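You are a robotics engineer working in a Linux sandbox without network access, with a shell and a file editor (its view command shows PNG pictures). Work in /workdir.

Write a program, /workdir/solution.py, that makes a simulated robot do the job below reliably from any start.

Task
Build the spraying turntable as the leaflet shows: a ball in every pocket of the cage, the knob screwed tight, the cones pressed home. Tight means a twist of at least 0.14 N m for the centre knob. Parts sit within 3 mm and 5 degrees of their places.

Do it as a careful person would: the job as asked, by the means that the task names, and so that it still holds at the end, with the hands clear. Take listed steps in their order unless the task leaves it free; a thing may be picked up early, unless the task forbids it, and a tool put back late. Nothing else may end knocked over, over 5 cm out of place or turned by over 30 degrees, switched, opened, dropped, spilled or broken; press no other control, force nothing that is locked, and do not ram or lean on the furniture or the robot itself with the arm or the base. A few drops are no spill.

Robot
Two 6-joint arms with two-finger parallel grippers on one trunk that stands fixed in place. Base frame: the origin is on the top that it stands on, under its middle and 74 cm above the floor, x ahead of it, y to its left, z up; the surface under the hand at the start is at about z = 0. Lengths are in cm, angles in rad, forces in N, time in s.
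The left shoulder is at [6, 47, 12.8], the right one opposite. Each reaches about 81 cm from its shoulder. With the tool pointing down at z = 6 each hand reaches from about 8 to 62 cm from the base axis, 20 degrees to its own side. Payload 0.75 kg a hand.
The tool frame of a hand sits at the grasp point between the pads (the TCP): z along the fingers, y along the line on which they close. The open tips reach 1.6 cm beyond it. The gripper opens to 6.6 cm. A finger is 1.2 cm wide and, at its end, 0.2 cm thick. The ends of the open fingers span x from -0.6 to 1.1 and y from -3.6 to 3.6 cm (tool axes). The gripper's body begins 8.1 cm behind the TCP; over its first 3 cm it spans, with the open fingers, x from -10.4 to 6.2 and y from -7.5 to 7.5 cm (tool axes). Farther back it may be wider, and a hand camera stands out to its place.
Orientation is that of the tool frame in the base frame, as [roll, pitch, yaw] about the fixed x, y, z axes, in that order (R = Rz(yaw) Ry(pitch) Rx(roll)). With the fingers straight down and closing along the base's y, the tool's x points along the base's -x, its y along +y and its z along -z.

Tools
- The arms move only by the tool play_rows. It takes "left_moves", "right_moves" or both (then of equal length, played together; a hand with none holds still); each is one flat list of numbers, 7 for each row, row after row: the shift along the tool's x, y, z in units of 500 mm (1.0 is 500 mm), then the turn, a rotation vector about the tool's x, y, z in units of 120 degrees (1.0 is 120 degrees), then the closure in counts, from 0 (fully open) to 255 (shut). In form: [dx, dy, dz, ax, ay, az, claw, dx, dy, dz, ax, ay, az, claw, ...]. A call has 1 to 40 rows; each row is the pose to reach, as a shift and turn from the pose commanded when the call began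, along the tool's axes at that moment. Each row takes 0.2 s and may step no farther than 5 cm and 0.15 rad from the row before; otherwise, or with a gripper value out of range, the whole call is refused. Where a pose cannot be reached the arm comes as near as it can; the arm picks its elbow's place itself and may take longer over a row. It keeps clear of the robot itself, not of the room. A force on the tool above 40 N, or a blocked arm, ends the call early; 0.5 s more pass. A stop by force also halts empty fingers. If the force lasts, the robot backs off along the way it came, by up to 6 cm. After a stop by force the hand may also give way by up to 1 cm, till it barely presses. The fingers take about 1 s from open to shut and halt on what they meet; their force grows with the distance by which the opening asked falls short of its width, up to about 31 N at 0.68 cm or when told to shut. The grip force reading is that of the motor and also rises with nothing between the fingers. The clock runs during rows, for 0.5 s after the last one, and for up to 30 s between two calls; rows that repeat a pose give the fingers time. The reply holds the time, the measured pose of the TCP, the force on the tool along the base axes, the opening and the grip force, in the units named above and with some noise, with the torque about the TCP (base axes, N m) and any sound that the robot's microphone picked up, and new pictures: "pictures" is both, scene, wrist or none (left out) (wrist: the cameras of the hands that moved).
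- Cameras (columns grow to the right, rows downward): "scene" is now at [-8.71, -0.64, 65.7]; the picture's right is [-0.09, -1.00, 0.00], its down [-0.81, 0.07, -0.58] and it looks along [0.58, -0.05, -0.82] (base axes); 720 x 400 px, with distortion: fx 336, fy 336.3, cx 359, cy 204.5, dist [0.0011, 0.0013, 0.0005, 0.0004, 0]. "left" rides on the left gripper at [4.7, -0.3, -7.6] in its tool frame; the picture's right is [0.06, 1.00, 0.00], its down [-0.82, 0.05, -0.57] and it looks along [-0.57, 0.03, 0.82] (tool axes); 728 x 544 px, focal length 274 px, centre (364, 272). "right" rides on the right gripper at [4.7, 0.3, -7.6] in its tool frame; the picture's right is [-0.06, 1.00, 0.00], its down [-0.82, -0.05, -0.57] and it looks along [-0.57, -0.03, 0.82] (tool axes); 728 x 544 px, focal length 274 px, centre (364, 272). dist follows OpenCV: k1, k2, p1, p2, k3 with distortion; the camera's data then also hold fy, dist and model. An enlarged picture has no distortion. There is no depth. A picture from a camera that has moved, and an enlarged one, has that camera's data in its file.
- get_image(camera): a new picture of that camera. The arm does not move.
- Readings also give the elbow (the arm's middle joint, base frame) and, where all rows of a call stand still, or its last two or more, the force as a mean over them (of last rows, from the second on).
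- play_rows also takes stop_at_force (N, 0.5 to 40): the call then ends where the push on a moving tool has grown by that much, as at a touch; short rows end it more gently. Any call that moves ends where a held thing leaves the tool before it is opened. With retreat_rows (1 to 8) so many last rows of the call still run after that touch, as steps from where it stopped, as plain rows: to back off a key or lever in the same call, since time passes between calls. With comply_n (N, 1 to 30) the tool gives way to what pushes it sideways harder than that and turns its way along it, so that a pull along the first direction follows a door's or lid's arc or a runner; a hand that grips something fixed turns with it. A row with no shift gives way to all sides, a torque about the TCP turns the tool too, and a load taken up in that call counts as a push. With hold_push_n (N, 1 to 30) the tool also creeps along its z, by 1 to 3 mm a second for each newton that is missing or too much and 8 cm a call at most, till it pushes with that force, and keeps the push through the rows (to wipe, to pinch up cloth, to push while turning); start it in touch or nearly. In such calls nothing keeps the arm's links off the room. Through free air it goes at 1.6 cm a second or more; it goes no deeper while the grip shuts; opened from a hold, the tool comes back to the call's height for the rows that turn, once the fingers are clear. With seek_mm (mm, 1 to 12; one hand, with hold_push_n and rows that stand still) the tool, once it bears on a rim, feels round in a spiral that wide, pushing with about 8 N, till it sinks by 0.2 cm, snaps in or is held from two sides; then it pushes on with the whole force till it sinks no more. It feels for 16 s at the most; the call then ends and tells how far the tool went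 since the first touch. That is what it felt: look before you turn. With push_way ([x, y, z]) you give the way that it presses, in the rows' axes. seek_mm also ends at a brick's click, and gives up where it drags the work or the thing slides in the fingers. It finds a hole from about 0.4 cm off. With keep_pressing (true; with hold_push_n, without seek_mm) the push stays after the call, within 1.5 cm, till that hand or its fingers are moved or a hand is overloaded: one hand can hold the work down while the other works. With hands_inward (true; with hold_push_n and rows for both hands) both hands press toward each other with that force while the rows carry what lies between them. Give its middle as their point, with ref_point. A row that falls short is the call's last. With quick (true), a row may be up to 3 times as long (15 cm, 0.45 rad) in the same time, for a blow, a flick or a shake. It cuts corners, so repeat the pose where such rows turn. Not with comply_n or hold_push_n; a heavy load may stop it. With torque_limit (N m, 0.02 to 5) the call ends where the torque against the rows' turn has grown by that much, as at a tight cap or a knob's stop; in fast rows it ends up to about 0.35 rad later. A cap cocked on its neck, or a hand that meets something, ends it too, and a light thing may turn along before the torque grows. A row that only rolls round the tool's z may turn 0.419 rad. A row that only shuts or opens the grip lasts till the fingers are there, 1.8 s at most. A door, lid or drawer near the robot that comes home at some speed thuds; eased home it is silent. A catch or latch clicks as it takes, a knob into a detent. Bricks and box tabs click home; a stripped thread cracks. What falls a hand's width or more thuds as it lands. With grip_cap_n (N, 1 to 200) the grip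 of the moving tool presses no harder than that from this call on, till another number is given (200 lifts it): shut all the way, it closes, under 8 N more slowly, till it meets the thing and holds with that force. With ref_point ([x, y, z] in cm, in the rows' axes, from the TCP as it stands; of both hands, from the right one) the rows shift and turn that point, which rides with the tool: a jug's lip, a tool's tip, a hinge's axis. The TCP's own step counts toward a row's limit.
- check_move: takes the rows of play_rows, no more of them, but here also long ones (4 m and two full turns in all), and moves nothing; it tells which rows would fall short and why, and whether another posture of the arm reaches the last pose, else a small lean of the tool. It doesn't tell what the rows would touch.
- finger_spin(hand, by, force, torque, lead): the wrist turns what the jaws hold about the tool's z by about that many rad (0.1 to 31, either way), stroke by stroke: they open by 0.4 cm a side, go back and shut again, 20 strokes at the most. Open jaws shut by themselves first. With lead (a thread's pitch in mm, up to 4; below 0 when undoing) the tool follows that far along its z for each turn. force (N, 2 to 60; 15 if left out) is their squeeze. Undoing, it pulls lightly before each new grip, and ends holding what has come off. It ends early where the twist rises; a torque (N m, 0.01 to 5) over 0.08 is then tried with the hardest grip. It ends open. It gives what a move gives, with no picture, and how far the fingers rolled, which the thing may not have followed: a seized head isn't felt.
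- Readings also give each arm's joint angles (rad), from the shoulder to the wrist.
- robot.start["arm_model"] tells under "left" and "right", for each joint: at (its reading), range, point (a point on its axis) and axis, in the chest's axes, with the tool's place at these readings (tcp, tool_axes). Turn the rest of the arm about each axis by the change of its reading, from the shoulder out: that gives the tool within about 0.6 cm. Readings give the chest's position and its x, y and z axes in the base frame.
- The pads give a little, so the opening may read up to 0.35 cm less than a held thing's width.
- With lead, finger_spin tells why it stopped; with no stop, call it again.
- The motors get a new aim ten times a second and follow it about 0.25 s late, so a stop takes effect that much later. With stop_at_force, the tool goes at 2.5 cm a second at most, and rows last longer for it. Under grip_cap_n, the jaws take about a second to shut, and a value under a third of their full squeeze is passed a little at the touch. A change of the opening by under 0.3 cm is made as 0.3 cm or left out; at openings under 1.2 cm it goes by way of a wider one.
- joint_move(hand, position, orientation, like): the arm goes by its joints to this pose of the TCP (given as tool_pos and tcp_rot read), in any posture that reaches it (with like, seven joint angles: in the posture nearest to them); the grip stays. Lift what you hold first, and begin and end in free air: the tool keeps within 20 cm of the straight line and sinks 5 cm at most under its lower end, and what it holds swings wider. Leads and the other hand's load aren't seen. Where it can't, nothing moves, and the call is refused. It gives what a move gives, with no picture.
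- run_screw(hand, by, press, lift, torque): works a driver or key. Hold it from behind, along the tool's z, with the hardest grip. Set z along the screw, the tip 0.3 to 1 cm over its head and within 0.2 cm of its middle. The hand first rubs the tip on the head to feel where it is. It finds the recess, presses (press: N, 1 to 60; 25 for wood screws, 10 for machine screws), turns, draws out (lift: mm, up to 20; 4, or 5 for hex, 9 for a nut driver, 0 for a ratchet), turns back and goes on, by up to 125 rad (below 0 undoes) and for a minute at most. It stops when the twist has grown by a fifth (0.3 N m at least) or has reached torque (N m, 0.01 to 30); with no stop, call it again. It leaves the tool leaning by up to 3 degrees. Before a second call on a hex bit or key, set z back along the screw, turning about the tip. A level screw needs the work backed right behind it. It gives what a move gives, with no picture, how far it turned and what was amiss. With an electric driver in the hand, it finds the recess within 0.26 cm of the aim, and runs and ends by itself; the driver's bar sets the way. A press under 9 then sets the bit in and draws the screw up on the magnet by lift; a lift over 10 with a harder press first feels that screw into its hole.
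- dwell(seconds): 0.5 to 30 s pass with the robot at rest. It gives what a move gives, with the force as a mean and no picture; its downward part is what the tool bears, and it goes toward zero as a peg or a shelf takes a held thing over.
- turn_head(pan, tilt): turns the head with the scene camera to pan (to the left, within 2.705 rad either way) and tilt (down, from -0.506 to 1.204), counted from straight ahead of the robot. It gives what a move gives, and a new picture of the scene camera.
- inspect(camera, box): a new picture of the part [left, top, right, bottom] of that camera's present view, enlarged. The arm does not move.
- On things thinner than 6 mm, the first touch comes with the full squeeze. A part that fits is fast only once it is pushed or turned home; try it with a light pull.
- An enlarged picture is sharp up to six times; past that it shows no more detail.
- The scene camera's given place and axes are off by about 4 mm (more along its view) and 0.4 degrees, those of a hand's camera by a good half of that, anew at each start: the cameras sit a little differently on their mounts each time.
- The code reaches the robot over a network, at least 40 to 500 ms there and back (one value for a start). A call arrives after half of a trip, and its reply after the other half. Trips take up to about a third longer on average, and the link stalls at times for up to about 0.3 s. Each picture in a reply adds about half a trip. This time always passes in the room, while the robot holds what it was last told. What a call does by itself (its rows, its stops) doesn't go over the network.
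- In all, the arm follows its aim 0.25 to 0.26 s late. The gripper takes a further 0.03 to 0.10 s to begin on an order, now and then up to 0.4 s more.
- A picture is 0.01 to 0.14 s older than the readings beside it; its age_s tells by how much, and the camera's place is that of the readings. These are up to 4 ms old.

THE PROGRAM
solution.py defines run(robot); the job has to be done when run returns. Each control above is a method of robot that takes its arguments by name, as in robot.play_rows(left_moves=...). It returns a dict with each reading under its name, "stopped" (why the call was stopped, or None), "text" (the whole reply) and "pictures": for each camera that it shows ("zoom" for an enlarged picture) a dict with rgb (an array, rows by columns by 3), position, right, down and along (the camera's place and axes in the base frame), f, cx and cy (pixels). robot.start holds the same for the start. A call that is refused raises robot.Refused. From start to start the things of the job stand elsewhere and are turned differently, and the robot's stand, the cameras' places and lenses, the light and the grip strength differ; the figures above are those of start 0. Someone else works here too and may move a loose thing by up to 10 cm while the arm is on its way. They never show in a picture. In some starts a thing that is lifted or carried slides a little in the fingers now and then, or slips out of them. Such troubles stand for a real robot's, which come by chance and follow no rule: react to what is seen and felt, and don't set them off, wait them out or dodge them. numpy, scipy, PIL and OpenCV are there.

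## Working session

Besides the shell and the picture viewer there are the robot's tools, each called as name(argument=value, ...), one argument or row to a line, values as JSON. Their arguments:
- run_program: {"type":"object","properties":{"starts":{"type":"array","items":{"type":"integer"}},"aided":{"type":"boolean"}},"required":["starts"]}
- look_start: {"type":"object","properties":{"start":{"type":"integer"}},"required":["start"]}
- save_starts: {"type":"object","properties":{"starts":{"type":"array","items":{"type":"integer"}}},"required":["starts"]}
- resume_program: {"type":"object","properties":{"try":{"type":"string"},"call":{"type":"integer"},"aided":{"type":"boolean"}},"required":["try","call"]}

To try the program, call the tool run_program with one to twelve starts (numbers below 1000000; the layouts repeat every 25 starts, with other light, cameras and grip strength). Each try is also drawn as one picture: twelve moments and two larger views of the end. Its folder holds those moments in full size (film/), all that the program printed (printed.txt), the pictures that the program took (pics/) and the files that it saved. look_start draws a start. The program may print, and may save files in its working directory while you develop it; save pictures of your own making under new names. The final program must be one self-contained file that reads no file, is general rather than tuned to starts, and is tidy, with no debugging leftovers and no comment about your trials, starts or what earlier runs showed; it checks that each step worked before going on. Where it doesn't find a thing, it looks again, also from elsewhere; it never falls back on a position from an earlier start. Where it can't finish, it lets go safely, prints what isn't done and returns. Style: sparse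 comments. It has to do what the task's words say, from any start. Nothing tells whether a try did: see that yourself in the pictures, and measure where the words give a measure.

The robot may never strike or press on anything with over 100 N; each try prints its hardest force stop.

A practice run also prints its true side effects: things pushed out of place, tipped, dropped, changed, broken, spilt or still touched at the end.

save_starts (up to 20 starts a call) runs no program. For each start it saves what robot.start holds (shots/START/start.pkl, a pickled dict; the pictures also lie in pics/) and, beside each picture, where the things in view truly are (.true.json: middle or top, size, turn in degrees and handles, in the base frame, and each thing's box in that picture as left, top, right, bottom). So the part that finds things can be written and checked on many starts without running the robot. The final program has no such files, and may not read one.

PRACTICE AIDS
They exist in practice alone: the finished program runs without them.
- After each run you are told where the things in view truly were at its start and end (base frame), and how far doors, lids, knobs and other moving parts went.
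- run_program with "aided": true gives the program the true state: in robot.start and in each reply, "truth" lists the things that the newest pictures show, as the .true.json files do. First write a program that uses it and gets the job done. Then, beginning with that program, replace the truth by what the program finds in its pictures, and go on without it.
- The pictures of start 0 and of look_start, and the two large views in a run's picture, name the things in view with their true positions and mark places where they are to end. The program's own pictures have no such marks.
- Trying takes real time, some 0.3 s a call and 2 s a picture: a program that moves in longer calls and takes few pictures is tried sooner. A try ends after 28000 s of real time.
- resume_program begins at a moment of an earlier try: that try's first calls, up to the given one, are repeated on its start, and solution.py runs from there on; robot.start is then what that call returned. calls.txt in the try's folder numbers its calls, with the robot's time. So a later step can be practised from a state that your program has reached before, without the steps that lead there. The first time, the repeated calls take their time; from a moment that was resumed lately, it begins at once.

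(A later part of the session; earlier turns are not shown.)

```bash
cd /workdir && wc -l src/*.py && cat src/a_geometry.py src/b_vision.py
```

```text
   75 src/a_geometry.py
  272 src/b_vision.py
  220 src/c_finding.py
  304 src/d_arm.py
  193 src/e_bench.py
  381 src/f_job.py
 1445 total
"""Builds the spraying turntable: cage, balls, platter, knob, cones. Lengths are in cm."""
import cv2
import numpy as np
from scipy import ndimage
from scipy.spatial.transform import Rotation

X, Y, Z = np.eye(3)
DOWN = np.diag([-1.0, 1.0, -1.0])


class Setback(Exception):
    """A step did not work out and may be tried again."""


# ---------------------------------------------------------------- geometry

def turn(v):
    v = np.asarray(v, float)
    return Rotation.from_rotvec(v.reshape(-1, 3)).as_matrix().reshape(v.shape + (3,))


def about(axis, angle):
    return turn(np.multiply.outer(angle, axis))


def frame(p=(0, 0, 0), R=np.eye(3)):
    p = np.asarray(p, float)
    T = np.zeros(np.broadcast_shapes(p.shape[:-1], R.shape[:-2]) + (4, 4))
    T[..., :3, :3], T[..., :3, 3], T[..., 3, 3] = R[..., :3, :3], p, 1
    return T


def inv(T):
    return np.linalg.inv(T)


def apply(T, points):
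    return np.asarray(points, float) @ T[:3, :3].T + T[:3, 3]


def shifted(T, by):
    return frame(T[..., :3, 3] + by, T)


def norm(v):
    return np.linalg.norm(v, axis=-1)


def unit(v):
    return v / (norm(v)[..., None] + 1e-12)


def twist(T):
    return np.concatenate([T[..., :3, 3], Rotation.from_matrix(T[..., :3, :3]).as_rotvec()], -1)


def untwist(t):
    return frame(t[..., :3], turn(t[..., 3:]))


def swing(a, b):
    """The least turn that takes direction a to direction b."""
    axis = np.cross(a, b)
    return turn(unit(axis) * np.arctan2(norm(axis), a @ b))


def around(n):
    return np.arange(n) * 2 * np.pi / n


def ring(n, r, z=0.0):
    return np.c_[r * np.cos(around(n)), r * np.sin(around(n)), np.full(n, z)]
def say(*a): pass  #dev
def show(*a): pass  #dev
def mark(*a): pass  #dev
from a_geometry import *  #dev


# ---------------------------------------------------------------- fitting shapes to pictures

class Body:
    """A pose to be estimated, with a prior spread (cm, rad) along its own axes."""

    def __init__(self, T, spread=(0,) * 6, parent=None):
        self.T, self.prior, self.parent = T.copy(), T.copy(), parent
        self.spread, self.cov = np.array(spread, float), None

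    def world(self):
        return self.T if self.parent is None else self.parent.world() @ self.T

    def chain(self):
        return [self] + (self.parent.chain() if self.parent else [])


def camera_pose(picture):
    axes = np.array([picture[k] for k in ('right', 'down', 'along')]).T
    return frame(picture['position'], Rotation.from_matrix(axes).as_matrix())


class View:
    """A picture, and its camera as a body that rides on a carrier."""

    def __init__(self, picture, carrier=None, carrier_read=np.eye(4), gains=1.0):
        rgb = np.ascontiguousarray(picture['rgb'])
        self.f, self.c = picture['f'], np.array([picture['cx'], picture['cy']], float)
        if 'dist' in picture:
            K = np.array([[self.f, 0, self.c[0]], [0, picture.get('fy', self.f), self.c[1]], [0, 0, 1]])
            square = K.copy()
            square[1, 1] = self.f
            rgb = cv2.undistort(rgb, K, np.array(picture['dist'], float), None, square)
        self.c -= 0.5
        self.rgb = cv2.GaussianBlur((rgb * gains).astype(np.float32), (0, 0), 0.7)
        self.body = Body(inv(carrier_read) @ camera_pose(picture), parent=carrier)

    def project(self, points):
        q = apply(inv(self.body.world()), points)
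        return q[..., :2] / np.maximum(q[..., 2:], 1e-3) * self.f + self.c

    def eye(self):
        return self.body.world()[:3, 3]

    def at_height(self, point, z):
        """The point at height z on the same line of sight."""
        eye = self.eye()
        return eye + (point - eye) * (z - eye[2]) / (point[..., 2:] - eye[2])

    def inside(self, uv, margin=0):
        return ((uv >= margin) & (uv <= np.array(self.rgb.shape[1::-1]) - 1 - margin)).all(-1)

    def sample(self, uv):
        flat = uv.reshape(-1, uv.shape[-2], 2).astype(np.float32)
        out = cv2.remap(self.rgb, flat, None, cv2.INTER_LINEAR, borderMode=cv2.BORDER_REPLICATE)
        return out.reshape(uv.shape[:-1] + (3,))

    def paste(self, tiles, corner, size, f):
        """Become a sharper picture, pieced together from enlargements."""
        def warp(view, image):
            k = f / view.f
            return cv2.warpAffine(image, np.c_[k * np.eye(2), -corner * f - k * view.c], tuple((size * f).astype(int)))

        coarse = warp(self, self.rgb)
        total, weight = coarse * 1e-3, 1e-3
        for tile in tiles:
            inner = np.pad(np.ones(tile.rgb.shape[:2], np.uint8), 1)
            image, w = warp(tile, tile.rgb), warp(tile, cv2.distanceTransform(inner, cv2.DIST_L1, 3)[1:-1, 1:-1]) ** 2
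            shared = w[::8, ::8] > 4
            gain = np.median(coarse[::8, ::8][shared] / (image[::8, ::8][shared] + 1), 0)
            total, weight = total + image * gain * w[..., None], weight + w[..., None]
        self.rgb, self.f, self.c = total / weight, f, -corner * f


class Shape:
    """A part as upright cone frustums (x, y, z0, r0, z1, r1) and the edges that show on it.

    rims are circles (x, y, z, r, cue); outline is the cue of the first `outlined` solids' silhouette.
    A cue weighs r, g and b so that their sum falls across the edge, going outward; ANY takes every edge.
    """

    def __init__(self, solids, rims=(), outline=None, outlined=None, symmetry=1):
        self.solids, self.rims, self.outline, self.symmetry = np.array(solids, float), rims, outline, symmetry
        self.outlined = self.solids[:outlined]

    def hides(self, eye, points, start=0.0):
        x, y, z0, r0, z1, r1 = self.solids.T[:, :, None]
        d = eye - points
        dz = np.where(abs(d[:, 2]) < 1e-9, 1e-9, d[:, 2])
        a, b = (z0 - points[:, 2]) / dz, (z1 - points[:, 2]) / dz
        lo, hi = np.maximum(np.minimum(a, b), start), np.minimum(np.maximum(a, b), 1)
        slope = (r1 - r0) / (z1 - z0)
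        px, py, r, dr = points[:, 0] - x, points[:, 1] - y, r0 + slope * (points[:, 2] - z0), slope * dz
        qa, qb = d[:, 0] ** 2 + d[:, 1] ** 2 - dr ** 2, px * d[:, 0] + py * d[:, 1] - r * dr
        mid = np.clip(-qb / np.where(abs(qa) < 1e-9, 1e-9, qa), lo, np.maximum(lo, hi))
        least = np.min([(qa * t + 2 * qb) * t for t in (lo, mid, hi)], 0) + px ** 2 + py ** 2 - r ** 2
        return ((hi > lo) & (least < 0)).any(0)

    def edges(self, eye, spacing):
        """Visible edge points, their tangents, outward directions and cues."""
        def circle(x, y, z, r):
            out = ring(int(np.clip(2 * np.pi * r / spacing, 12, 160)), 1)
            return [x, y, z] + r * out, np.cross(Z, out), out

        found = []
        for x, y, z, r, cue in self.rims:
            P, T, N = circle(x, y, z, r)
            keep = ~self.hides(eye, P + 0.02 * Z)
            found.append((P[keep], T[keep], N[keep], np.tile(cue, (keep.sum(), 1))))
        if self.outline is not None:
            parts = [circle(*c) for c in {(s[0], s[1], *s[k:k + 2]) for s in self.outlined for k in (2, 4)}]
            for x, y, z0, r0, z1, r1 in self.outlined:
                e = eye - [x, y, z0]
                cos = (r0 + (r1 - r0) / (z1 - z0) * e[2]) / (np.hypot(*e[:2]) + 1e-9)
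                for side in (-1, 1) if abs(cos) < 1 else ():
                    out = about(Z, np.arctan2(e[1], e[0]) + side * np.arccos(cos))[0:3, 0]
                    A, B = [x, y, z0] + r0 * out, [x, y, z1] + r1 * out
                    n = max(1, int(norm(B - A) / spacing))
                    t = (np.arange(n)[:, None] + 0.5) / n
                    parts.append((A + t * (B - A), np.tile(unit(B - A), (n, 1)), np.tile(out, (n, 1))))
            P, T, N = (np.concatenate(a) for a in zip(*parts))
            across = unit(np.cross(T, eye - P))
            across *= np.sign((across * N).sum(1))[:, None]
            keep = ~self.hides(eye, P + 0.01 * across, -9.0)
            found.append((P[keep], T[keep], across[keep], np.tile(self.outline, (keep.sum(), 1))))
        return [np.concatenate(a) for a in zip(*found)]


class Sphere:
    def __init__(self, radius):
        self.radius = radius

    def hides(self, eye, points):
        return norm(np.cross(points, unit(eye - points))) < self.radius

    def edges(self, eye, spacing):
        sight, sin = unit(eye), min(self.radius / norm(eye), 0.99)
        out = ring(int(np.clip(2 * np.pi * self.radius / spacing, 32, 160)), 1) @ swing(Z, sight).T
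        points = self.radius * (sin * sight + np.sqrt(1 - sin ** 2) * out)
        return points, np.cross(sight, out), out, np.tile(ANY, (len(out), 1))


def outline(view, shape, body, blockers=()):
    """The shape's visible edge points, with their pixels, tangents, normals and cues."""
    W, eye = body.world(), view.eye()
    P, T, N, cue = shape.edges(apply(inv(W), eye), 4 * norm(eye - W[:3, 3]) / view.f)
    world = apply(W, P)
    uv = view.project(world)
    tangent = unit(view.project(apply(W, P + 0.01 * T)) - uv)
    normal = tangent[:, ::-1] * [1, -1]
    normal *= np.sign(((view.project(apply(W, P + 0.01 * N)) - uv) * normal).sum(1))[:, None]
    keep = view.inside(uv, 4)
    for other, at in blockers:
        back = inv(at.world())
        keep &= ~other.hides(apply(back, eye), apply(back, world))
    return [a[keep] for a in (P, uv, tangent, normal, cue)]


def contrast(view, uv, tangent, normal, cue, gap):
    """How well edges show at these pixels, from 0 to 1."""
    across, along = (view.sample(uv - gap * d) - view.sample(uv + gap * d) for d in (normal, tangent))
    fall = np.maximum((across * cue).sum(-1), 0) if cue.any() else norm(across) / 2
    return (fall / (fall + norm(along) + 4)).mean(-1)


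def slide(view, shape, T, span):
    """Try the outline at every place within span across the line of sight; gives the best score and pose."""
    _, uv, *edge = (a[::1 + len(a) // 90] for a in outline(view, shape, Body(T)))
    if len(uv) < 12:
        return 0.0, T
    C = view.body.world()
    scale = view.f / apply(inv(C), T[:3, 3])[2]
    steps = np.linspace(-span, span, 2 * min(int(span * scale), 24) + 1) * scale
    shifts = np.stack(np.meshgrid(steps, steps), -1).reshape(-1, 2)
    score = contrast(view, uv + shifts[:, None], *edge, max(1.2, steps[1] - steps[0]))
    return score.max(), shifted(T, C[:3, :2] @ shifts[score.argmax()] / scale)


def spin(view, shape, T):
    """The turn of a disc about its axis in which its holes show best."""
    holes = Shape(shape.solids[:1], [rim for rim in shape.rims if rim[0] or rim[1]])
    if not holes.rims:
        return T
    poses = T @ frame(R=about(Z, np.arange(-1, 1, 0.03) * np.pi / shape.symmetry))
    gap = max(0.2 * view.f / norm(T[:3, 3] - view.eye()), 1.5)
    edges = [outline(view, holes, Body(pose))[1:] for pose in poses]
    return poses[np.argmax([contrast(view, *edge, gap) if len(edge[0]) else 0 for edge in edges])]


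def trace(view, shape, body, reach, blockers=()):
    """The picture's edges near the shape's: model points, their pixels and normals, and how many were sought."""
    P, uv, tangent, normal, cue = outline(view, shape, body, blockers)
    if not len(P):
        return P, uv, normal, 0
    s = np.arange(-reach - 1.5, reach + 1.6, 0.5)
    line = uv[:, None] + s[:, None] * normal[:, None]
    colour = sum(view.sample(line + k * tangent[:, None]) for k in (-1.2, 0, 1.2)) / 3
    change = colour[:, :-4] - colour[:, 4:]
    fall = (change * cue[:, None]).sum(2) if cue.any() else norm(change) / 2
    a, b, c, s = fall[:, :-2], fall[:, 1:-1], fall[:, 2:], s[3:-3]
    score = np.where((b >= a) & (b > c) & (b > 4), np.sqrt(abs(b)), 0) * np.exp(-0.5 * (s / reach) ** 2)
    rows, best = np.arange(len(P)), score.argmax(1)
    a, b, c = a[rows, best], b[rows, best], c[rows, best]
    offset = s[best] + 0.25 * (a - c) / np.minimum(a - 2 * b + c, -1e-6)
    ok = score[rows, best] > 0
    return P[ok], (uv + offset[:, None] * normal)[ok], normal[ok], len(P)


def fit(sights, reaches=(10, 6, 3, 2, 2)):
    """Move all free bodies till the shapes lie on the edges in the pictures.

    A sight is (view, shape, body[, blockers]). Gives, for each, the share of its edge points that agree.
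    """
    bodies = []
    for view, _, body, *_ in sights:
        bodies += [b for b in dict.fromkeys(body.chain() + view.body.chain()) if b.spread.any() and b not in bodies]
    spread = np.concatenate([b.spread for b in bodies])
    for reach in reaches:
        traces = [trace(view, shape, body, reach, *rest) for view, shape, body, *rest in sights]
        for scale in (reach / 2, reach / 3, reach / 4):
            away = np.concatenate([twist(inv(b.prior) @ b.T) for b in bodies]) / np.maximum(spread, 1e-9)
            H, g, shares = np.eye(len(spread)), -away * (spread > 0), []
            for (view, _, body, *_), (P, uv, normal, sought) in zip(sights, traces):
                world, C = apply(body.world(), P), view.body.world()
                q = apply(inv(C), world)
                error = ((uv - view.project(world)) * normal).sum(1)
                grad = np.c_[normal, -(normal * q[:, :2]).sum(1) / q[:, 2]] * view.f / q[:, 2:] @ C[:3, :3].T
                J = np.zeros((len(P), len(bodies), 6))
                for k, b in enumerate(bodies):
                    B, sign = b.world(), (b in body.chain()) - (b in view.body.chain())
                    if sign:
                        J[:, k] = sign * np.c_[grad @ B[:3, :3], np.cross(world - B[:3, 3], grad) @ B[:3, :3]]
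                J = J.reshape(len(P), len(spread)) * spread
                w = 1 / (1 + (error / scale) ** 2) ** 2 / (2 * scale) ** 2
                H += J.T @ (J * w[:, None])
                g += J.T @ (w * error)
                shares.append((abs(error) < 1).sum() / max(sought, 20))
            for b, step in zip(bodies, (np.linalg.solve(H, g) * spread).reshape(-1, 6)):
                b.T = b.T @ untwist(step)
    cov = inv(H) * np.outer(spread, spread)
    for k, b in enumerate(bodies):
        b.cov = cov[6 * k:6 * k + 6, 6 * k:6 * k + 6]
    return shares


def best_fit(views, shape, guesses, spread, reaches, parent=None):
    """Fit the shape from each guess; gives the best share of agreeing edges and its pose."""
    bodies = [Body(T, spread, parent) for T in guesses]
    shares = [np.mean(fit([(view, shape, body) for view in views], reaches)) for body in bodies]
    return max(shares), bodies[np.argmax(shares)].T


# ---------------------------------------------------------------- the parts

ANY, LIGHT = np.zeros(3), np.ones(3) / 3
BLUE, YELLOW, GREEN = np.array([-0.7, 0, 0.7]), np.array([0.4, 0.3, -0.7]), np.array([-1.2, 2.4, -1.2])
POCKETS, SOCKETS = ring(8, 6.4, 1.25), ring(4, 6.8, 2.0)
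PEG = 0.95
BASE = Shape([(0, 0, 0, 9.5, 1.4, 9.5), (0, 0, 1.4, 0.75, 6.7, 0.75), (0, 0, 6.7, 0.4, 7.6, 0.4)],
             [(0, 0, 1.4, 5.49, -LIGHT), (0, 0, 1.4, 7.31, LIGHT)], -GREEN, 1)
CAGE = Shape([(0, 0, 0, 8.3, 0.9, 8.3), (0, 0, 0.9, 1.9, 2.4, 1.9)],
             [(x, y, 0.9, 1.27, -BLUE) for x, y, _ in POCKETS] + [(0, 0, 2.4, 0.82, -LIGHT)], BLUE, 1, 8)
PLATTER = Shape([(0, 0, 0, 9.8, 0.9, 9.8), (0, 0, 0.9, 1.9, 2.7, 1.9)]
                + [(x, y, 0.9, 1.2, z, 1.2) for x, y, z in SOCKETS],
                [(*socket, r, cue) for socket in SOCKETS for r, cue in ((0.535, -LIGHT), (1.19, LIGHT))]
                + [(0, 0, 2.7, 0.8, -LIGHT), (0, 0, 2.7, 1.91, LIGHT), (0, 0, 0.9, 9.79, LIGHT)], LIGHT, 1, 4)
BALL = Sphere(1.25)
KNOB = Shape([(0, 0, 0, 1.55, 1.55, 1.55), (0, 0, 1.55, 1.55, 1.8, 1.35)], outline=-LIGHT)
CONE = Shape([(0, 0, 0, 0.41, 0.28, 0.5), (0, 0, 0.28, 0.5, PEG, 0.5), (0, 0, PEG, 1.3, 2.5, 1.3),
              (0, 0, 2.5, 1.3, 5.18, 0.19), (0, 0, 5.18, 0.19, 5.3, 0.1)], outline=YELLOW)
```

View /workdir/m1.png

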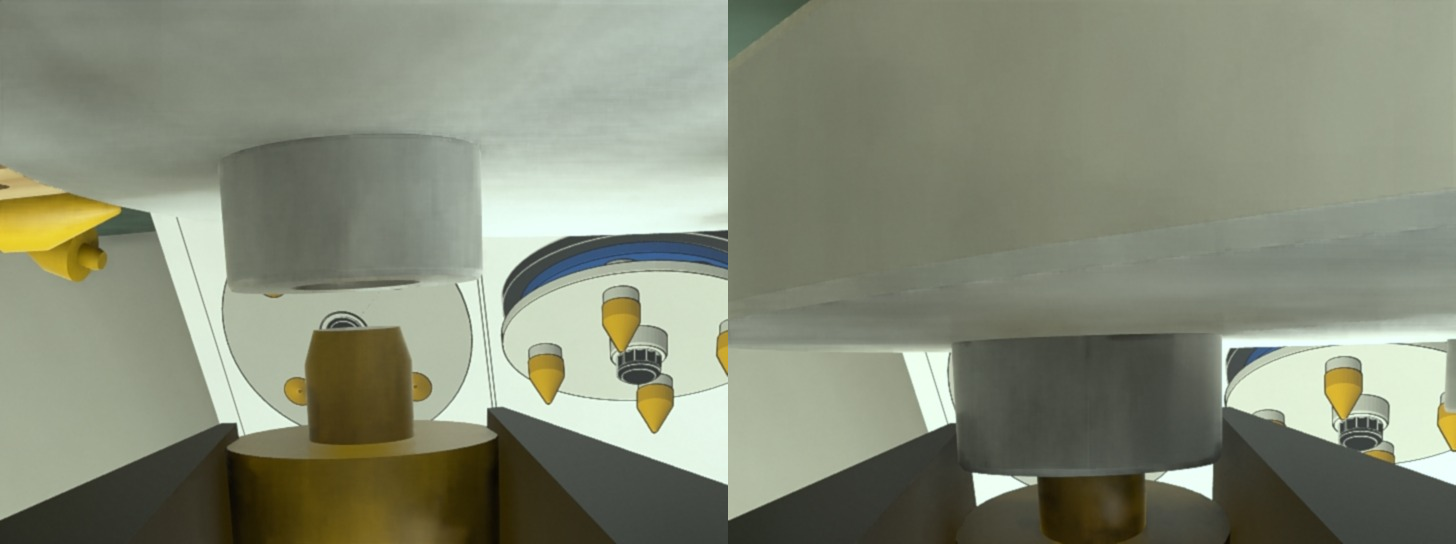

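```bash
cd /workdir && cat src/c_finding.py src/d_arm.py
```

```text
from b_vision import *  #dev


# ---------------------------------------------------------------- finding things

TABLE_COLOUR = np.array([110.0, 130.0, 112.0])
UPRIGHT = (2, 2, 0, 0, 0, 0)
BLOCK_TOP, BOARD_TOP, LEAFLET_WIDTH, LEAFLET_LEAN = 1.6, 1.2, 42.0, 0.36


def resting_spread(shape, T=np.eye(4), height=0.0, tilt=0.0):
    """How a part on the table may differ from its guessed pose; a turn of a round one does not show."""
    return 2, 2, height, tilt, tilt, 0.4 * (shape.symmetry > 1 or T[2, 2] < 0.9)


class Block:
    """An obstacle: an upright box with rounded corners, whose front may lean back."""

    def __init__(self, centre, half, radius, top, yaw=0.0, lean=0.0):
        self.back = inv(frame([*centre[:2], 0], about(Z, yaw)))
        self.half, self.radius, self.top, self.lean = np.array(half, float), radius, top, lean

    def distance(self, points):
        p = apply(self.back, points)
        dx = np.maximum(p[..., 0], self.lean * p[..., 2] - p[..., 0]) - self.half[0]
        dy, dz = abs(p[..., 1]) - self.half[1], p[..., 2] - self.top
        side = np.hypot(np.maximum(dx, 0), np.maximum(dy, 0)) + np.minimum(np.maximum(dx, dy), 0) - self.radius
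        return np.hypot(np.maximum(side, 0), np.maximum(dz, 0)) + np.minimum(np.maximum(side, dz), 0)


class TopView:
    """A picture laid onto the table, with the table's colour as its reference."""
    step, height = 0.125, 1.2

    def __init__(self, view):
        self.view = view
        self.x, self.y = np.arange(2, 80, self.step), np.arange(-86, 76, self.step)
        self.points = np.stack(np.meshgrid(self.x, self.y, self.height, indexing='ij'), -1)[:, :, 0]
        uv = view.project(self.points)
        rgb, self.free = view.sample(uv), view.inside(uv, 2)
        middle = self.free & (abs(self.points[..., :2] - [38, -5]) < [28, 48]).all(-1)
        lit = rgb[middle if middle.any() else self.free][::7]
        lit = lit[lit[:, 1] > 0.45 * np.percentile(lit[:, 1], 75)]
        self.gains = TABLE_COLOUR / np.median(lit, 0)
        self.r, self.g, self.b = np.moveaxis(rgb * self.gains, -1, 0).astype(np.float32) + 1
        self.yellow = (self.b < 0.38 * self.r) & (self.g > 0.66 * self.r) & (self.r > 60)
        self.dark = self.blur((self.g < 70) & (self.g < 1.1 * self.r + 2), 0.3) > 0.5

    def blur(self, image, size):
        return cv2.GaussianBlur(image.astype(np.float32), (0, 0), size / self.step)

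    def disc(self, radius):
        n = 2 * int(radius / self.step) + 1
        return cv2.getStructuringElement(cv2.MORPH_ELLIPSE, (n, n))

    def morph(self, mask, kind, radius):
        return cv2.morphologyEx(mask.astype(np.uint8), kind, self.disc(radius)) > 0

    def blobs(self, mask, least, most):
        _, labels, stats, _ = cv2.connectedComponentsWithStats(mask.astype(np.uint8))
        areas = stats[:, cv2.CC_STAT_AREA] * self.step ** 2
        return [self.points[labels == k] for k in range(1, len(areas)) if least < areas[k] < most]

    def peaks(self, score, least, apart, most):
        score, found = np.where(self.free, score, -np.inf), []
        for _ in range(most):
            i, j = np.unravel_index(score.argmax(), score.shape)
            if score[i, j] < least:
                break
            found.append(self.points[i, j])
            score[np.ix_(abs(self.x - self.x[i]) < apart, abs(self.y - self.y[j]) < apart)] = -np.inf
        return found

    def rule_out(self, blocks):
        """Leave out what lies in or behind these obstacles."""
        coarse = self.points[::4, ::4]
        for z in np.r_[0:14:1.2, 15:27:3]:
            for block in blocks:
                if z <= block.top:
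                    hit = block.distance(self.view.at_height(coarse, z)) < 0
                    self.free &= ~hit.repeat(4, 0).repeat(4, 1)[:len(self.x), :len(self.y)]

    def walls(self):
        green = (self.g - self.r) / self.g
        across = np.percentile(green[(self.x > 20) & (self.x < 65)], 70, 0) > 0.07
        along = np.percentile(green[:, (self.y > -55) & (self.y < 45)], 75, 1) > 0.07
        right, back = self.y[across.argmax()], self.x[::-1][along[::-1].argmax()]
        return [Block((40, right - 50), (99, 49), 0, 99), Block((back + 51, 0), (50, 199), 0, 99)]

    def leaflets(self):
        """Standing sheets, by the long, straight, white edge at their foot."""
        n, slopes, found = int(LEAFLET_WIDTH / self.step), np.arange(-0.2, 0.2, 0.008), []
        white = (self.b[6:] > 150) & (self.b[6:] > 0.85 * self.r[6:]) & (abs(self.x[6:, None] - 54) < 14)
        rise = (np.clip(self.b[6:] - self.b[:-6] - 20, 0, 60) * white - 20) * self.view.inside(self.view.project(self.points[6:]))
        rise, ys = np.pad(rise.astype(np.float32), ((0, 0), (0, n // 2))), self.y[0] + self.step * np.arange(0, len(self.y) + n // 2, 2)
        lines = (cv2.warpAffine(rise, np.array([[1, 0, 0], [k, 1, k * self.y[0] / self.step]]), rise.shape[::-1]) for k in slopes)
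        score = np.array([cv2.blur(line, (n, 3), borderType=cv2.BORDER_CONSTANT)[::2, ::2] for line in lines])
        for _ in range(2):
            k, i, j = np.unravel_index(score.argmax(), score.shape)
            if score[k, i, j] > 5:
                foot = self.view.at_height(np.array([self.x[2 * i + 3] - slopes[k] * ys[j], ys[j], self.height]), 0)
                found.append(Block(foot + about(Z, slopes[k]) @ [9.2, 0, 0], (9.7, LEAFLET_WIDTH / 2), 0.3, 26.5, slopes[k], LEAFLET_LEAN))
            score[:, :, abs(ys - ys[j]) < LEAFLET_WIDTH + 2] = 0
        return found

    def clutter(self):
        """Wooden boards and dark boxes."""
        wood = (self.r > 1.03 * self.g) & (self.b < 0.75 * self.r) & ~self.morph(self.yellow, cv2.MORPH_DILATE, 0.4)
        wood = self.morph(self.morph(wood & self.free, cv2.MORPH_OPEN, 0.3), cv2.MORPH_CLOSE, 1)
        dark, found = self.morph(self.dark & self.free, cv2.MORPH_OPEN, 2.2), []
        for mask, top in ((wood, BLOCK_TOP), (dark, 7)):
            for blob in self.blobs(mask, 18, 400):
                centre, size, angle = cv2.minAreaRect(blob[:, :2].astype(np.float32))
                height = BOARD_TOP if mask is wood and min(size) > 8 else top
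                found.append(Block(centre, np.array(size) / 2, 0, height, np.radians(angle)))
        return found

    def discs(self, shape):
        """Likely middles of the base, the cage or the platter."""
        grey = (self.r + self.g + self.b) / 3
        look = {BASE: (self.g < 1.09 * self.r) & (self.b > 0.9 * self.r) & (grey > 50) & (grey < 150),
                CAGE: self.b > 1.35 * self.r, PLATTER: self.b > 160}[shape].astype(np.float32)
        inner, outer = self.disc(shape.solids[0, 3] - 0.3), self.disc(shape.solids[0, 3] + 2.5)
        within, near = (cv2.filter2D(look, -1, k.astype(np.float32)) for k in (inner, outer))
        return self.peaks(within / inner.sum() - (near - within) / (outer.sum() - inner.sum()), 0.2, 6, 3)

    def spots(self, image, size):
        """How much each place looks like a round, bright spot."""
        (xx, xy), (_, yy) = (np.gradient(d, self.step) for d in np.gradient(self.blur(image, size), self.step))
        return -(xx + yy) / 2 - np.hypot((xx - yy) / 2, xy)

    def colours(self, point, *radii):
        """r, g and b on circles about a point, as the camera sees it."""
        circles = np.concatenate([ring(24, r) for r in radii]) @ swing(Z, unit(self.view.eye() - point)).T
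        return (self.view.sample(self.view.project(point + circles)) * self.gains).T

    def balls(self):
        """Highlights with a round, grey body about them, on the table or on wood."""
        found = []
        for point in self.peaks(self.spots(self.b, 0.55), 15, 1.5, 40):
            score, T = slide(self.view, BALL, frame(point), 1.0)
            point = self.view.at_height(T[:3, 3], BALL.radius)
            r, g, b = self.colours(point, 0.35, 0.7)
            steel = abs((r - b).mean()) < 0.22 * g.mean() and g.mean() > 100 and np.ptp(g) > 0.35 * g.mean()
            r, g, b = self.colours(point, 1.7, 2.1)
            ground = ((g > 1.07 * np.maximum(r, b)) | (b < 0.8 * r)).mean()
            if score > 0.38 and steel and score + 0.3 * ground > 0.58:
                found.append((score + 0.3 * ground, frame(point)))
        return distinct(found, 1.8)

    def knobs(self):
        found = []
        for point in self.peaks(self.spots(-np.log(self.g), 1.1), 0.04, 3, 16):
            _, T = slide(self.view, KNOB, frame(self.view.at_height(point, 0.9) - 0.9 * Z), 1.0)
            share, T = best_fit([self.view], KNOB, [frame(self.view.at_height(T[:3, 3], 0))], UPRIGHT, (3, 2, 2))
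            r, g, b = self.colours(T[:3, 3] + 0.9 * Z, 0.5, 1.0)
            if share > 0.6 and np.median(g) < 85 and np.median(g / r) < 1.12:
                found.append((share, T))
        return distinct(found, 2)

    def cones(self, boards):
        mask, found = self.morph(self.yellow & self.free, cv2.MORPH_OPEN, 0.2), []
        for blob in self.blobs(mask, 3, 70):
            for _ in range(4):
                if len(blob) * self.step ** 2 < 3:
                    break
                share, T = self.cone_at(blob, boards)
                if share < 0.4:
                    break
                found.append((share, T))
                back = inv(T)
                blob = blob[~CONE.hides(apply(back, self.view.eye()), apply(back, blob) * 0.85 + 0.35 * Z, -9.0)]
        return distinct(found, 2)

    def cone_at(self, blob, boards):
        """The resting pose whose outline covers most of the blob, fitted to the edges."""
        blob, eye = blob[::4], self.view.eye()
        seeds = [blob.mean(0)] + (list(blob[::len(blob) // 6]) if len(blob) * 4 * self.step ** 2 > 16 else [])
        ranked = []
        for seed in seeds:
            on_wood = any(b.distance(self.view.at_height(seed, 3.2) * [1, 1, 0]) < 0 for b in boards)
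            for rest in cone_rests(on_wood):
                middle = apply(rest, [0, 0, 2.45])
                T = shifted(rest, self.view.at_height(seed, middle[2]) - middle)
                back = inv(T)
                ranked.append((CONE.hides(apply(back, eye), apply(back, blob), -9.0).sum(), T))
        ranked.sort(key=lambda r: -r[0])
        fits = []
        for _, T in ranked[:10] + [r for r in ranked if r[1][2, 2] > 0.9][:1]:
            carrier = Body(frame(T[:3, 3]), resting_spread(CONE, T))
            body = Body(frame(R=T), parent=carrier)
            share, T = fit([(self.view, CONE, body)], self.reaches(T[:3, 3]))[0], body.world()
            middle = apply(T, [0, 0, 1.75])
            on_wood = any(b.distance(middle * [1, 1, 0]) < 0 for b in boards)
            fits.append((share + 0.06 * (T[2, 2] > 0.9) - 0.2 * (on_wood != (middle[2] > 2)), T))
        return max(fits, key=lambda f: f[0])

    def reaches(self, point):
        reach = max(0.6 * self.view.f / norm(point - self.view.eye()), 4)
        return reach, 0.6 * reach, 2.5, 2


def cone_rests(on_wood):
    """How a cone can rest: on its side, on its flank, and in or on a board."""
    lying = [frame([0, 0, 1.3], about(Y, np.pi / 2)), frame([0, 0, 2.155], about(Y, 1.9635))]
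    if on_wood:
        lying.append(shifted(lying[0], BOARD_TOP * Z))
    rests = [frame(R=about(Z, yaw)) @ T for T in lying for yaw in around(16)]
    return rests + [frame([0, 0, BLOCK_TOP - PEG])] * int(on_wood)


def distinct(found, apart):
    """The poses, best first, without those that repeat a better one."""
    kept = []
    for share, T in sorted(found, key=lambda f: -f[0]):
        if all(norm(T[:3, 3] - other[:3, 3]) > apart for other in kept):
            kept.append(T)
            SHARES.append((share, T))  #dev
    return kept
SHARES = []  #dev
from c_finding import *  #dev


# ---------------------------------------------------------------- the arms

FULL_WIDTH = 6.6
ERROR_SPREAD = np.repeat([0.05, 0.7, 0.012, 0.25, 0.005], [6, 3, 3, 3, 3])
FRICTION = np.array([0.003, 0.014, 0.003, 0.002, 0.002, 0.002])
PRESLIDE = np.array([0.002, 0.004, 0.008, 0.004, 0.008, 0.003])
STIFFNESS = np.array([90, 240, 240, 78, 37, 10]) * 100.0


class Chain:
    """A six-joint arm with a spherical wrist, measured off the robot's own arm model."""

    def __init__(self, start, name):
        model, used, chest = start['arm_model'][name], [0, 1, 3, 4, 5, 6], np.array(start['chest axes']).T
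        at, self.limits = np.array(model['at'])[used], np.array(model['range'])[used]
        point = np.array(model['point'])[used] @ chest.T + start['chest position']
        axis = unit(np.array(model['axis'])[used] @ chest.T)
        upper, fore = point[2] - point[1], point[4] - point[2]
        hand = chest @ model['tcp'] + start['chest position'] - point[4]
        ahead = np.cross(axis[1], Z)
        self.shoulder, self.upper, self.fore, self.hand = point[1], norm(upper), norm(fore), norm(hand)
        self.signs = np.sign([axis[0, 2], 1, 1, axis[3] @ fore, 1, axis[5] @ hand])
        self.lean = np.arctan2(upper @ ahead, upper[2]) - at[1]
        self.bend = np.arctan2(fore @ ahead, fore[2]) - at[1] - at[2]

    def links(self, q):
        """Tool pose, joint axes and points on them, for one posture or many."""
        a = np.moveaxis(q * self.signs, -1, 0)
        R1 = about(Z, a[0])
        R2, R3 = R1 @ about(Y, a[1] + self.lean), R1 @ about(Y, a[1] + a[2] + self.bend)
        R4 = R3 @ about(Z, a[3])
        R5 = R4 @ about(Y, a[4])
        elbow = self.shoulder + self.upper * R2[..., 2]
        wrist, shoulder = elbow + self.fore * R3[..., 2], self.shoulder + 0 * elbow
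        axes = np.stack([R1[..., 2], R1[..., 1], R1[..., 1], R3[..., 2], R4[..., 1], R5[..., 2]], -2)
        tool = frame(wrist + self.hand * R5[..., 2], R5 @ about(Z, a[5]))
        return tool, axes * self.signs[:, None], np.stack([shoulder, shoulder, elbow, wrist, wrist, wrist], -2)

    def forward(self, q):
        return self.links(q)[0]

    def levers(self, q):
        """How fast each joint raises the tool."""
        tool, axes, points = self.links(q)
        return np.cross(axes, tool[..., None, :3, 3] - points)[..., 2]

    def inverse(self, T):
        """The posture with the elbow up and the wrist bent down; NaN out of reach."""
        R = T[..., :3, :3]
        w = T[..., :3, 3] - self.hand * R[..., 2] - self.shoulder
        heading = np.arctan2(w[..., 1], w[..., 0])
        cos = (norm(w) ** 2 - self.upper ** 2 - self.fore ** 2) / (2 * self.upper * self.fore)
        knee = np.arccos(np.clip(cos, -1, 1))
        rise = np.arccos(unit(w)[..., 2]) - np.arctan2(self.fore * np.sin(knee), self.upper + self.fore * np.cos(knee))
        M = np.swapaxes(about(Z, heading) @ about(Y, rise + knee), -1, -2) @ R
        q = np.stack([heading, rise - self.lean, knee + self.lean - self.bend, np.arctan2(M[..., 1, 2], M[..., 0, 2]),
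                      np.arccos(np.clip(M[..., 2, 2], -1, 1)), np.arctan2(M[..., 2, 1], -M[..., 2, 0])], -1)
        return np.where((abs(cos) < 1)[..., None], q * self.signs, np.nan)


class Arm:
    """Moves a hand to true poses, allowing for the errors of its readings and for its joints' sag and friction."""

    def __init__(self, robot, name):
        self.robot, self.name, self.chain = robot, name, Chain(robot.start, name)
        self.error, self.error_cov, self.sightings = np.zeros(18), np.diag(ERROR_SPREAD ** 2), []
        self.claw, self.load, self.held, self.parked, self.gains = 0, None, None, False, 1.0
        self.note(robot.start)
        self.command, self.way, self.trim = self.q, np.zeros(6), np.zeros(6)
        self.camera = inv(self.chain.forward(self.q)) @ camera_pose(robot.start['pictures'][name])
        self.sag, self.evidence = np.array([0, 0.018, 0.008, 0.04, 0.028, 0]), np.full(6, 0.3)

    def note(self, reply):
        rotation = Rotation.from_euler('xyz', reply[self.name + '_tcp_rot']).as_matrix()
        self.q = self.chain.inverse(frame(reply[self.name + '_tool_pos'], rotation))
        if np.isnan(self.q).any():
            self.q = np.delete(reply[self.name + '_joint angles'], 2)
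        self.width, self.force, self.moment = (np.array(reply[self.name + k]) for k in ('_width', '_ft_force', '_moment'))

    # The readings are off by an offset of each joint, of the arm's foot and of the camera on its mount.

    def foot(self, error):
        return frame(self.chain.shoulder) @ untwist(error[6:12]) @ frame(-self.chain.shoulder)

    def pose(self, q=None):
        return self.foot(self.error) @ self.chain.forward((self.q if q is None else q) + self.error[:6])

    def posture(self, T):
        return self.chain.inverse(inv(self.foot(self.error)) @ T) - self.error[:6]

    def camera_model(self, q):
        """Where the camera's mount is in these postures, and how that changes with the errors."""
        def mount(e):
            return self.foot(e) @ self.chain.forward(q + e[:6]) @ untwist(e[12:])

        here = mount(self.error)
        return here, np.stack([twist(inv(here) @ mount(self.error + 1e-4 * e)) / 1e-4 for e in np.eye(18)], -1)

    def learn(self, hand):
        """Refit the errors with one more sighting of the hand's true pose."""
        floor = np.diag(np.repeat([0.03, 0.0015], 3) ** 2)
        self.sightings.append((self.q, hand.T @ untwist(self.error[12:]), inv(np.linalg.cholesky(hand.cov + floor))))
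        q, seen, root = (np.array(a) for a in zip(*self.sightings))
        for step in range(6):
            here, J = self.camera_model(q)
            miss = (root @ twist(inv(here) @ seen)[..., None])[..., 0]
            weight = 1 / np.sqrt(1 + (miss ** 2).sum(1) / 15 * min(step, 1))[:, None]
            A, prior = (root @ J * weight[..., None]).reshape(-1, 18), ERROR_SPREAD ** -2
            self.error_cov = inv(A.T @ A + np.diag(prior))
            self.error = self.error + self.error_cov @ (A.T @ (miss * weight).ravel() - prior * self.error)
        say('learn', self.name, (miss ** 2).sum(1), self.error[:6] * 1e3, self.error[12:15])  #dev

    def look(self, spread=(0,) * 6, box=None):
        """A picture from the hand, and the hand as a body that carries it."""
        if box is None:
            picture = self.robot.get_image(camera=self.name)['pictures'][self.name]
        else:
            picture = self.robot.inspect(camera=self.name, box=box)['pictures']['zoom']
        read = camera_pose(picture) @ inv(self.camera)
        self.q = self.chain.inverse(read)
        hand = Body(self.pose(), spread)
        return View(picture, hand, read @ inv(untwist(self.error[12:])), self.gains), hand

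    # Moving.

    def follow(self, path, pace=3.5, rest=0):
        """Go through these postures, with the command leading each joint by what it sags and sticks."""
        ways = []
        for step in np.diff(np.r_[[self.q], path], axis=0):
            self.way = np.clip(self.way + 2 * step / PRESLIDE, -1, 1)
            ways.append(self.way)
        sag = self.sag / 50 + (self.load.weight if self.load else 0) / STIFFNESS
        lead = sag * self.chain.levers(path) + FRICTION * ways + self.trim
        self.play(np.r_[[self.command], path + lead], pace, rest)

    def play(self, commands, pace, rest):
        poses = self.chain.forward(commands)
        steps = twist(inv(poses[:-1]) @ poses[1:])
        time = np.r_[0, np.cumsum(np.maximum(norm(steps[:, :3]) / pace, norm(steps[:, 3:]) / 0.13) + 1e-9)]
        knots = np.arange(int(time[-1] + 1) + 2)
        speed = np.minimum(np.minimum(knots[1:], knots[:0:-1]), 2)
        when = np.cumsum(np.r_[speed, np.zeros(rest)]) / speed.sum() * time[-1]
        rows = np.array([np.interp(when, time, joint) for joint in commands.T]).T
        for k in range(0, len(rows), 40):
            self.send(rows[k:k + 40])

    def send(self, commands, **options):
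        """Play these postures as rows. False where a torque limit ended them."""
        moves = twist(inv(self.chain.forward(self.command)) @ self.chain.forward(commands))
        rows = np.c_[moves[:, :3] / 50, moves[:, 3:] / np.radians(120), np.full(len(moves), self.claw)]
        self.parked = False
        reply = self.robot.play_rows(**{self.name + '_moves': rows.ravel().tolist()}, **options)
        self.note(reply)
        stop = reply['stopped'] or 'out of reach' * ('out of reach' in reply['text'])
        self.command = self.q if stop else commands[-1]
        if stop and 'torque grew' not in stop:
            raise Setback(f'the {self.name} arm {stop}')
        return not stop

    def roll(self, to, step=0.4, **options):
        """Turn the wrist alone to this angle. False where a torque limit ended that."""
        angles = np.linspace(self.command[5], to, int(abs(to - self.command[5]) / step) + 2)[1:]
        rows = np.c_[np.tile(self.command[:5], (len(angles), 1)), angles]
        chunks = np.array_split(rows, int(abs(to - self.command[5]) / 2.8) + 1)
        return all(self.send(chunk, **options) for chunk in chunks)

    def torque(self):
        """The wrist's torque about the tool's axis, as a mean at rest."""
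        self.send(np.tile(self.command, (4, 1)))
        return -self.moment @ self.pose()[:3, 2]

    def jump(self, T):
        """Go by the joints to this pose as read, which also makes the command known."""
        angles = Rotation.from_matrix(T[:3, :3]).as_euler('xyz')
        self.command = self.chain.inverse(T)
        self.note(self.robot.joint_move(hand=self.name, position=T[:3, 3].tolist(), orientation=angles.tolist(),
                                        like=np.insert(self.command, 2, 0).tolist()))

    def straight(self, start, goal, n=8):
        turned = twist(inv(start) @ goal)[3:]
        t = np.arange(1, n + 1)[:, None] / n
        path = self.posture(frame(start[:3, 3] + t * (goal - start)[:3, 3], start[:3, :3] @ turn(t * turned)))
        if not (abs(np.diff(np.r_[[self.posture(start)], path], axis=0)) < 0.6).all():
            raise Setback('a pose is out of reach')
        return path

    def go(self, goal, pace=1.5):
        self.follow(self.straight(self.pose(), goal), pace)

    def correct(self, goal, gain=0.6):
        self.trim = np.clip(self.trim + gain * (self.posture(goal) - self.q), -0.035, 0.035)

    def travel(self, path):
        self.trim = np.zeros(6)
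        self.follow(path)
        levers, miss = self.chain.levers(self.q) / 50, np.clip(path[-1] - self.q, -0.015, 0.015)
        say('arrive', self.name, 1e3 * (path[-1] - self.q), self.way, 1e3 * self.sag, self.load and self.load.name, levers)  #dev
        if self.load is None:
            self.evidence += levers ** 2
            self.sag += levers * miss / self.evidence
        self.trim = 0.5 * miss

    def miss(self, goal):
        """How far the held part, or else the point between the fingertips, is from where it would be at the goal."""
        point = self.held[:3, 3] if self.load else 1.5 * Z
        return apply(goal, point) - apply(self.pose(), point)

    def settle(self, goal, across, height=0.15, tries=6):
        """Go to a pose close by, and nudge the hand till it is there."""
        for _ in range(tries):
            miss = self.miss(goal)
            if norm(miss[:2]) < across and abs(miss[2]) < height:
                return True
            aim = shifted(goal, -miss[2] * Z) if abs(miss[2]) < height * 0.6 else goal
            self.go(aim, 1.0)
            say('   settle', self.miss(goal) * 10, 1e3 * (self.posture(aim) - self.q))  #dev
            self.correct(aim)
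        return False

    def enter(self, mouth, depth):
        """Lower the held part in short steps, on a straight line, till it is that deep past the pose of first touch."""
        self.settle(shifted(mouth, 0.45 * Z), 0.07, 0.25)
        for sunk in np.arange(0.1, depth + 1.0, 0.3):
            self.go(shifted(mouth, -sunk * Z), 0.5)
            below = self.miss(mouth)[2]
            say('   enter', sunk, self.miss(mouth) * 10)  #dev
            if below > depth:
                return True
            self.correct(shifted(mouth, -below * Z))
        return False

    def press(self, at, force):
        """Lead the joints so that the hand bears straight down on what it touches at this pose."""
        q = self.posture(at)
        self.follow((q - force * self.chain.levers(q) / STIFFNESS)[None], 0.5, 3)
        say('   press', force, self.force, self.miss(at) * 10, 1e3 * (q - self.q), self.width)  #dev

    def set_opening(self, width):
        self.claw = int(np.clip(255 * (1 - width / FULL_WIDTH), 0, 255))

    def grip(self, width):
        self.set_opening(width)
        self.send(self.command[None])

    # The room that the arm takes.

    def spheres(self, q, opening, loaded=False):
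        """Centres, radii and wanted clearances of spheres that cover the arm and what it holds."""
        finger = [(x, 0.15, 1.3, 0.3, 0.35) for x in (-0.35, 0.35)] + [(x, 0.4, 0, 0.5, 0.5) for x in (-0.4, 0.5)]
        finger += [(0.2, 0.8, -2, 1.2, 0.6), (0.3, 1.5, -4.5, 1.9, 0.8), (0.3, 1.8, -7, 2.3, 1)]
        hand = [(x, side * (opening / 2 + y), *rest) for x, y, *rest in finger for side in (-1, 1)]
        hand += [(x, y, -10, 2, 1.5) for x in (-1.2, 1.2) for y in (-5.8, -2, 2, 5.8)]
        hand += [(4.8, 0, -9.4, 1.8, 1.2), (-5, 0, -11, 2.4, 1.5), (-8.8, -1, -11, 2.3, 1.2), (-8.8, 1, -11, 2.3, 1.2),
                 (0, 0, -14, 4.2, 1.5), (0, 0, -19, 4, 1.5)]
        if loaded and self.load:
            hand += [(*p, r, 1.2) for p, r in zip(apply(self.held, self.load.bulk[:, :3]), self.load.bulk[:, 3])]
        hand = np.array(hand)
        tool, axes, points = self.chain.links(q + self.error[:6])
        elbow, wrist, upper = points[:, 2], points[:, 3], points[:, 2] - points[:, 1]
        links = [elbow - 0.2 * np.cross(axes[:, 1], upper)] + [elbow + t * (wrist - elbow) for t in (0.25, 0.5, 0.75)]
        centres = np.concatenate([hand[:, :3] @ np.swapaxes(tool[:, :3, :3], 1, 2) + tool[:, None, :3, 3], np.stack(links, 1)], 1)
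        return apply(self.foot(self.error), centres), np.r_[hand[:, 3], [3.5] * 4], np.r_[hand[:, 4], [1.5] * 4]

    def cost(self, q, opening, blocks, loaded=False):
        """How unfit each posture is: 1 is a little awkward, 10 and more is near or in a collision."""
        cost, ok = np.full(len(q), np.inf), ~np.isnan(q).any(1)
        if not ok.any():
            return cost
        q = q[ok]
        centres, radii, wanted = self.spheres(q, opening, loaded)
        gap = centres[..., 2] - radii
        lowest, radii = gap - wanted, np.broadcast_to(radii, gap.shape)
        for block in blocks:
            near = lowest < block.top
            gap[near] = np.minimum(gap[near], block.distance(centres[near]) - radii[near])
        crowding = 12 * (np.maximum(1 - gap / wanted, 0) ** 2).max(1)
        low, high = self.chain.limits.T + [[0.15], [-0.15]]
        low, high = np.maximum(low, [-9, -9, 0.3, -2.3, 0.55, -9]), np.minimum(high, [9, 9, 9, 2.3, 9, 9])
        strain = 10 * (np.maximum(np.maximum(low - q, q - high), 0) / [0.1, 0.1, 0.25, 0.5, 0.25, 0.1]) ** 2
        cost[ok] = crowding + strain.sum(1)
        return cost

    def route(self, goal, blocks, opening):
        """The straight way in the joints, bent upward and inward as far as it takes to be clear."""
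        t = np.arange(1, 25)[:, None] / 24
        direct = self.q + t * (self.posture(goal) - self.q)
        if np.isnan(direct).any():
            raise Setback('a pose is out of reach')
        poses, bump = self.pose(direct), np.minimum(2 * np.sin(np.pi * t), 1)
        inward = unit((self.chain.shoulder - poses[:, :3, 3]) * [1, 1, 0])
        best, least = direct, np.inf
        for lift, pull in [(0, 0)] + [(a, b) for a in (0, 2.5, 5, 9, 14, 20) for b in (0, 5, 12) if a or b]:
            path = self.posture(shifted(poses, bump * (lift * Z + pull * inward))) if lift or pull else direct
            if (abs(np.diff(np.r_[[self.q], path], axis=0)) < 0.5).all():
                cost = self.cost(path, opening, blocks, True).sum() + 0.15 * (lift + pull)
                if cost < least:
                    best, least = path, cost
            if least < 0.3:
                break
        say('route', self.name, goal[:3, 3], least, best[-1])  #dev
        return best
```

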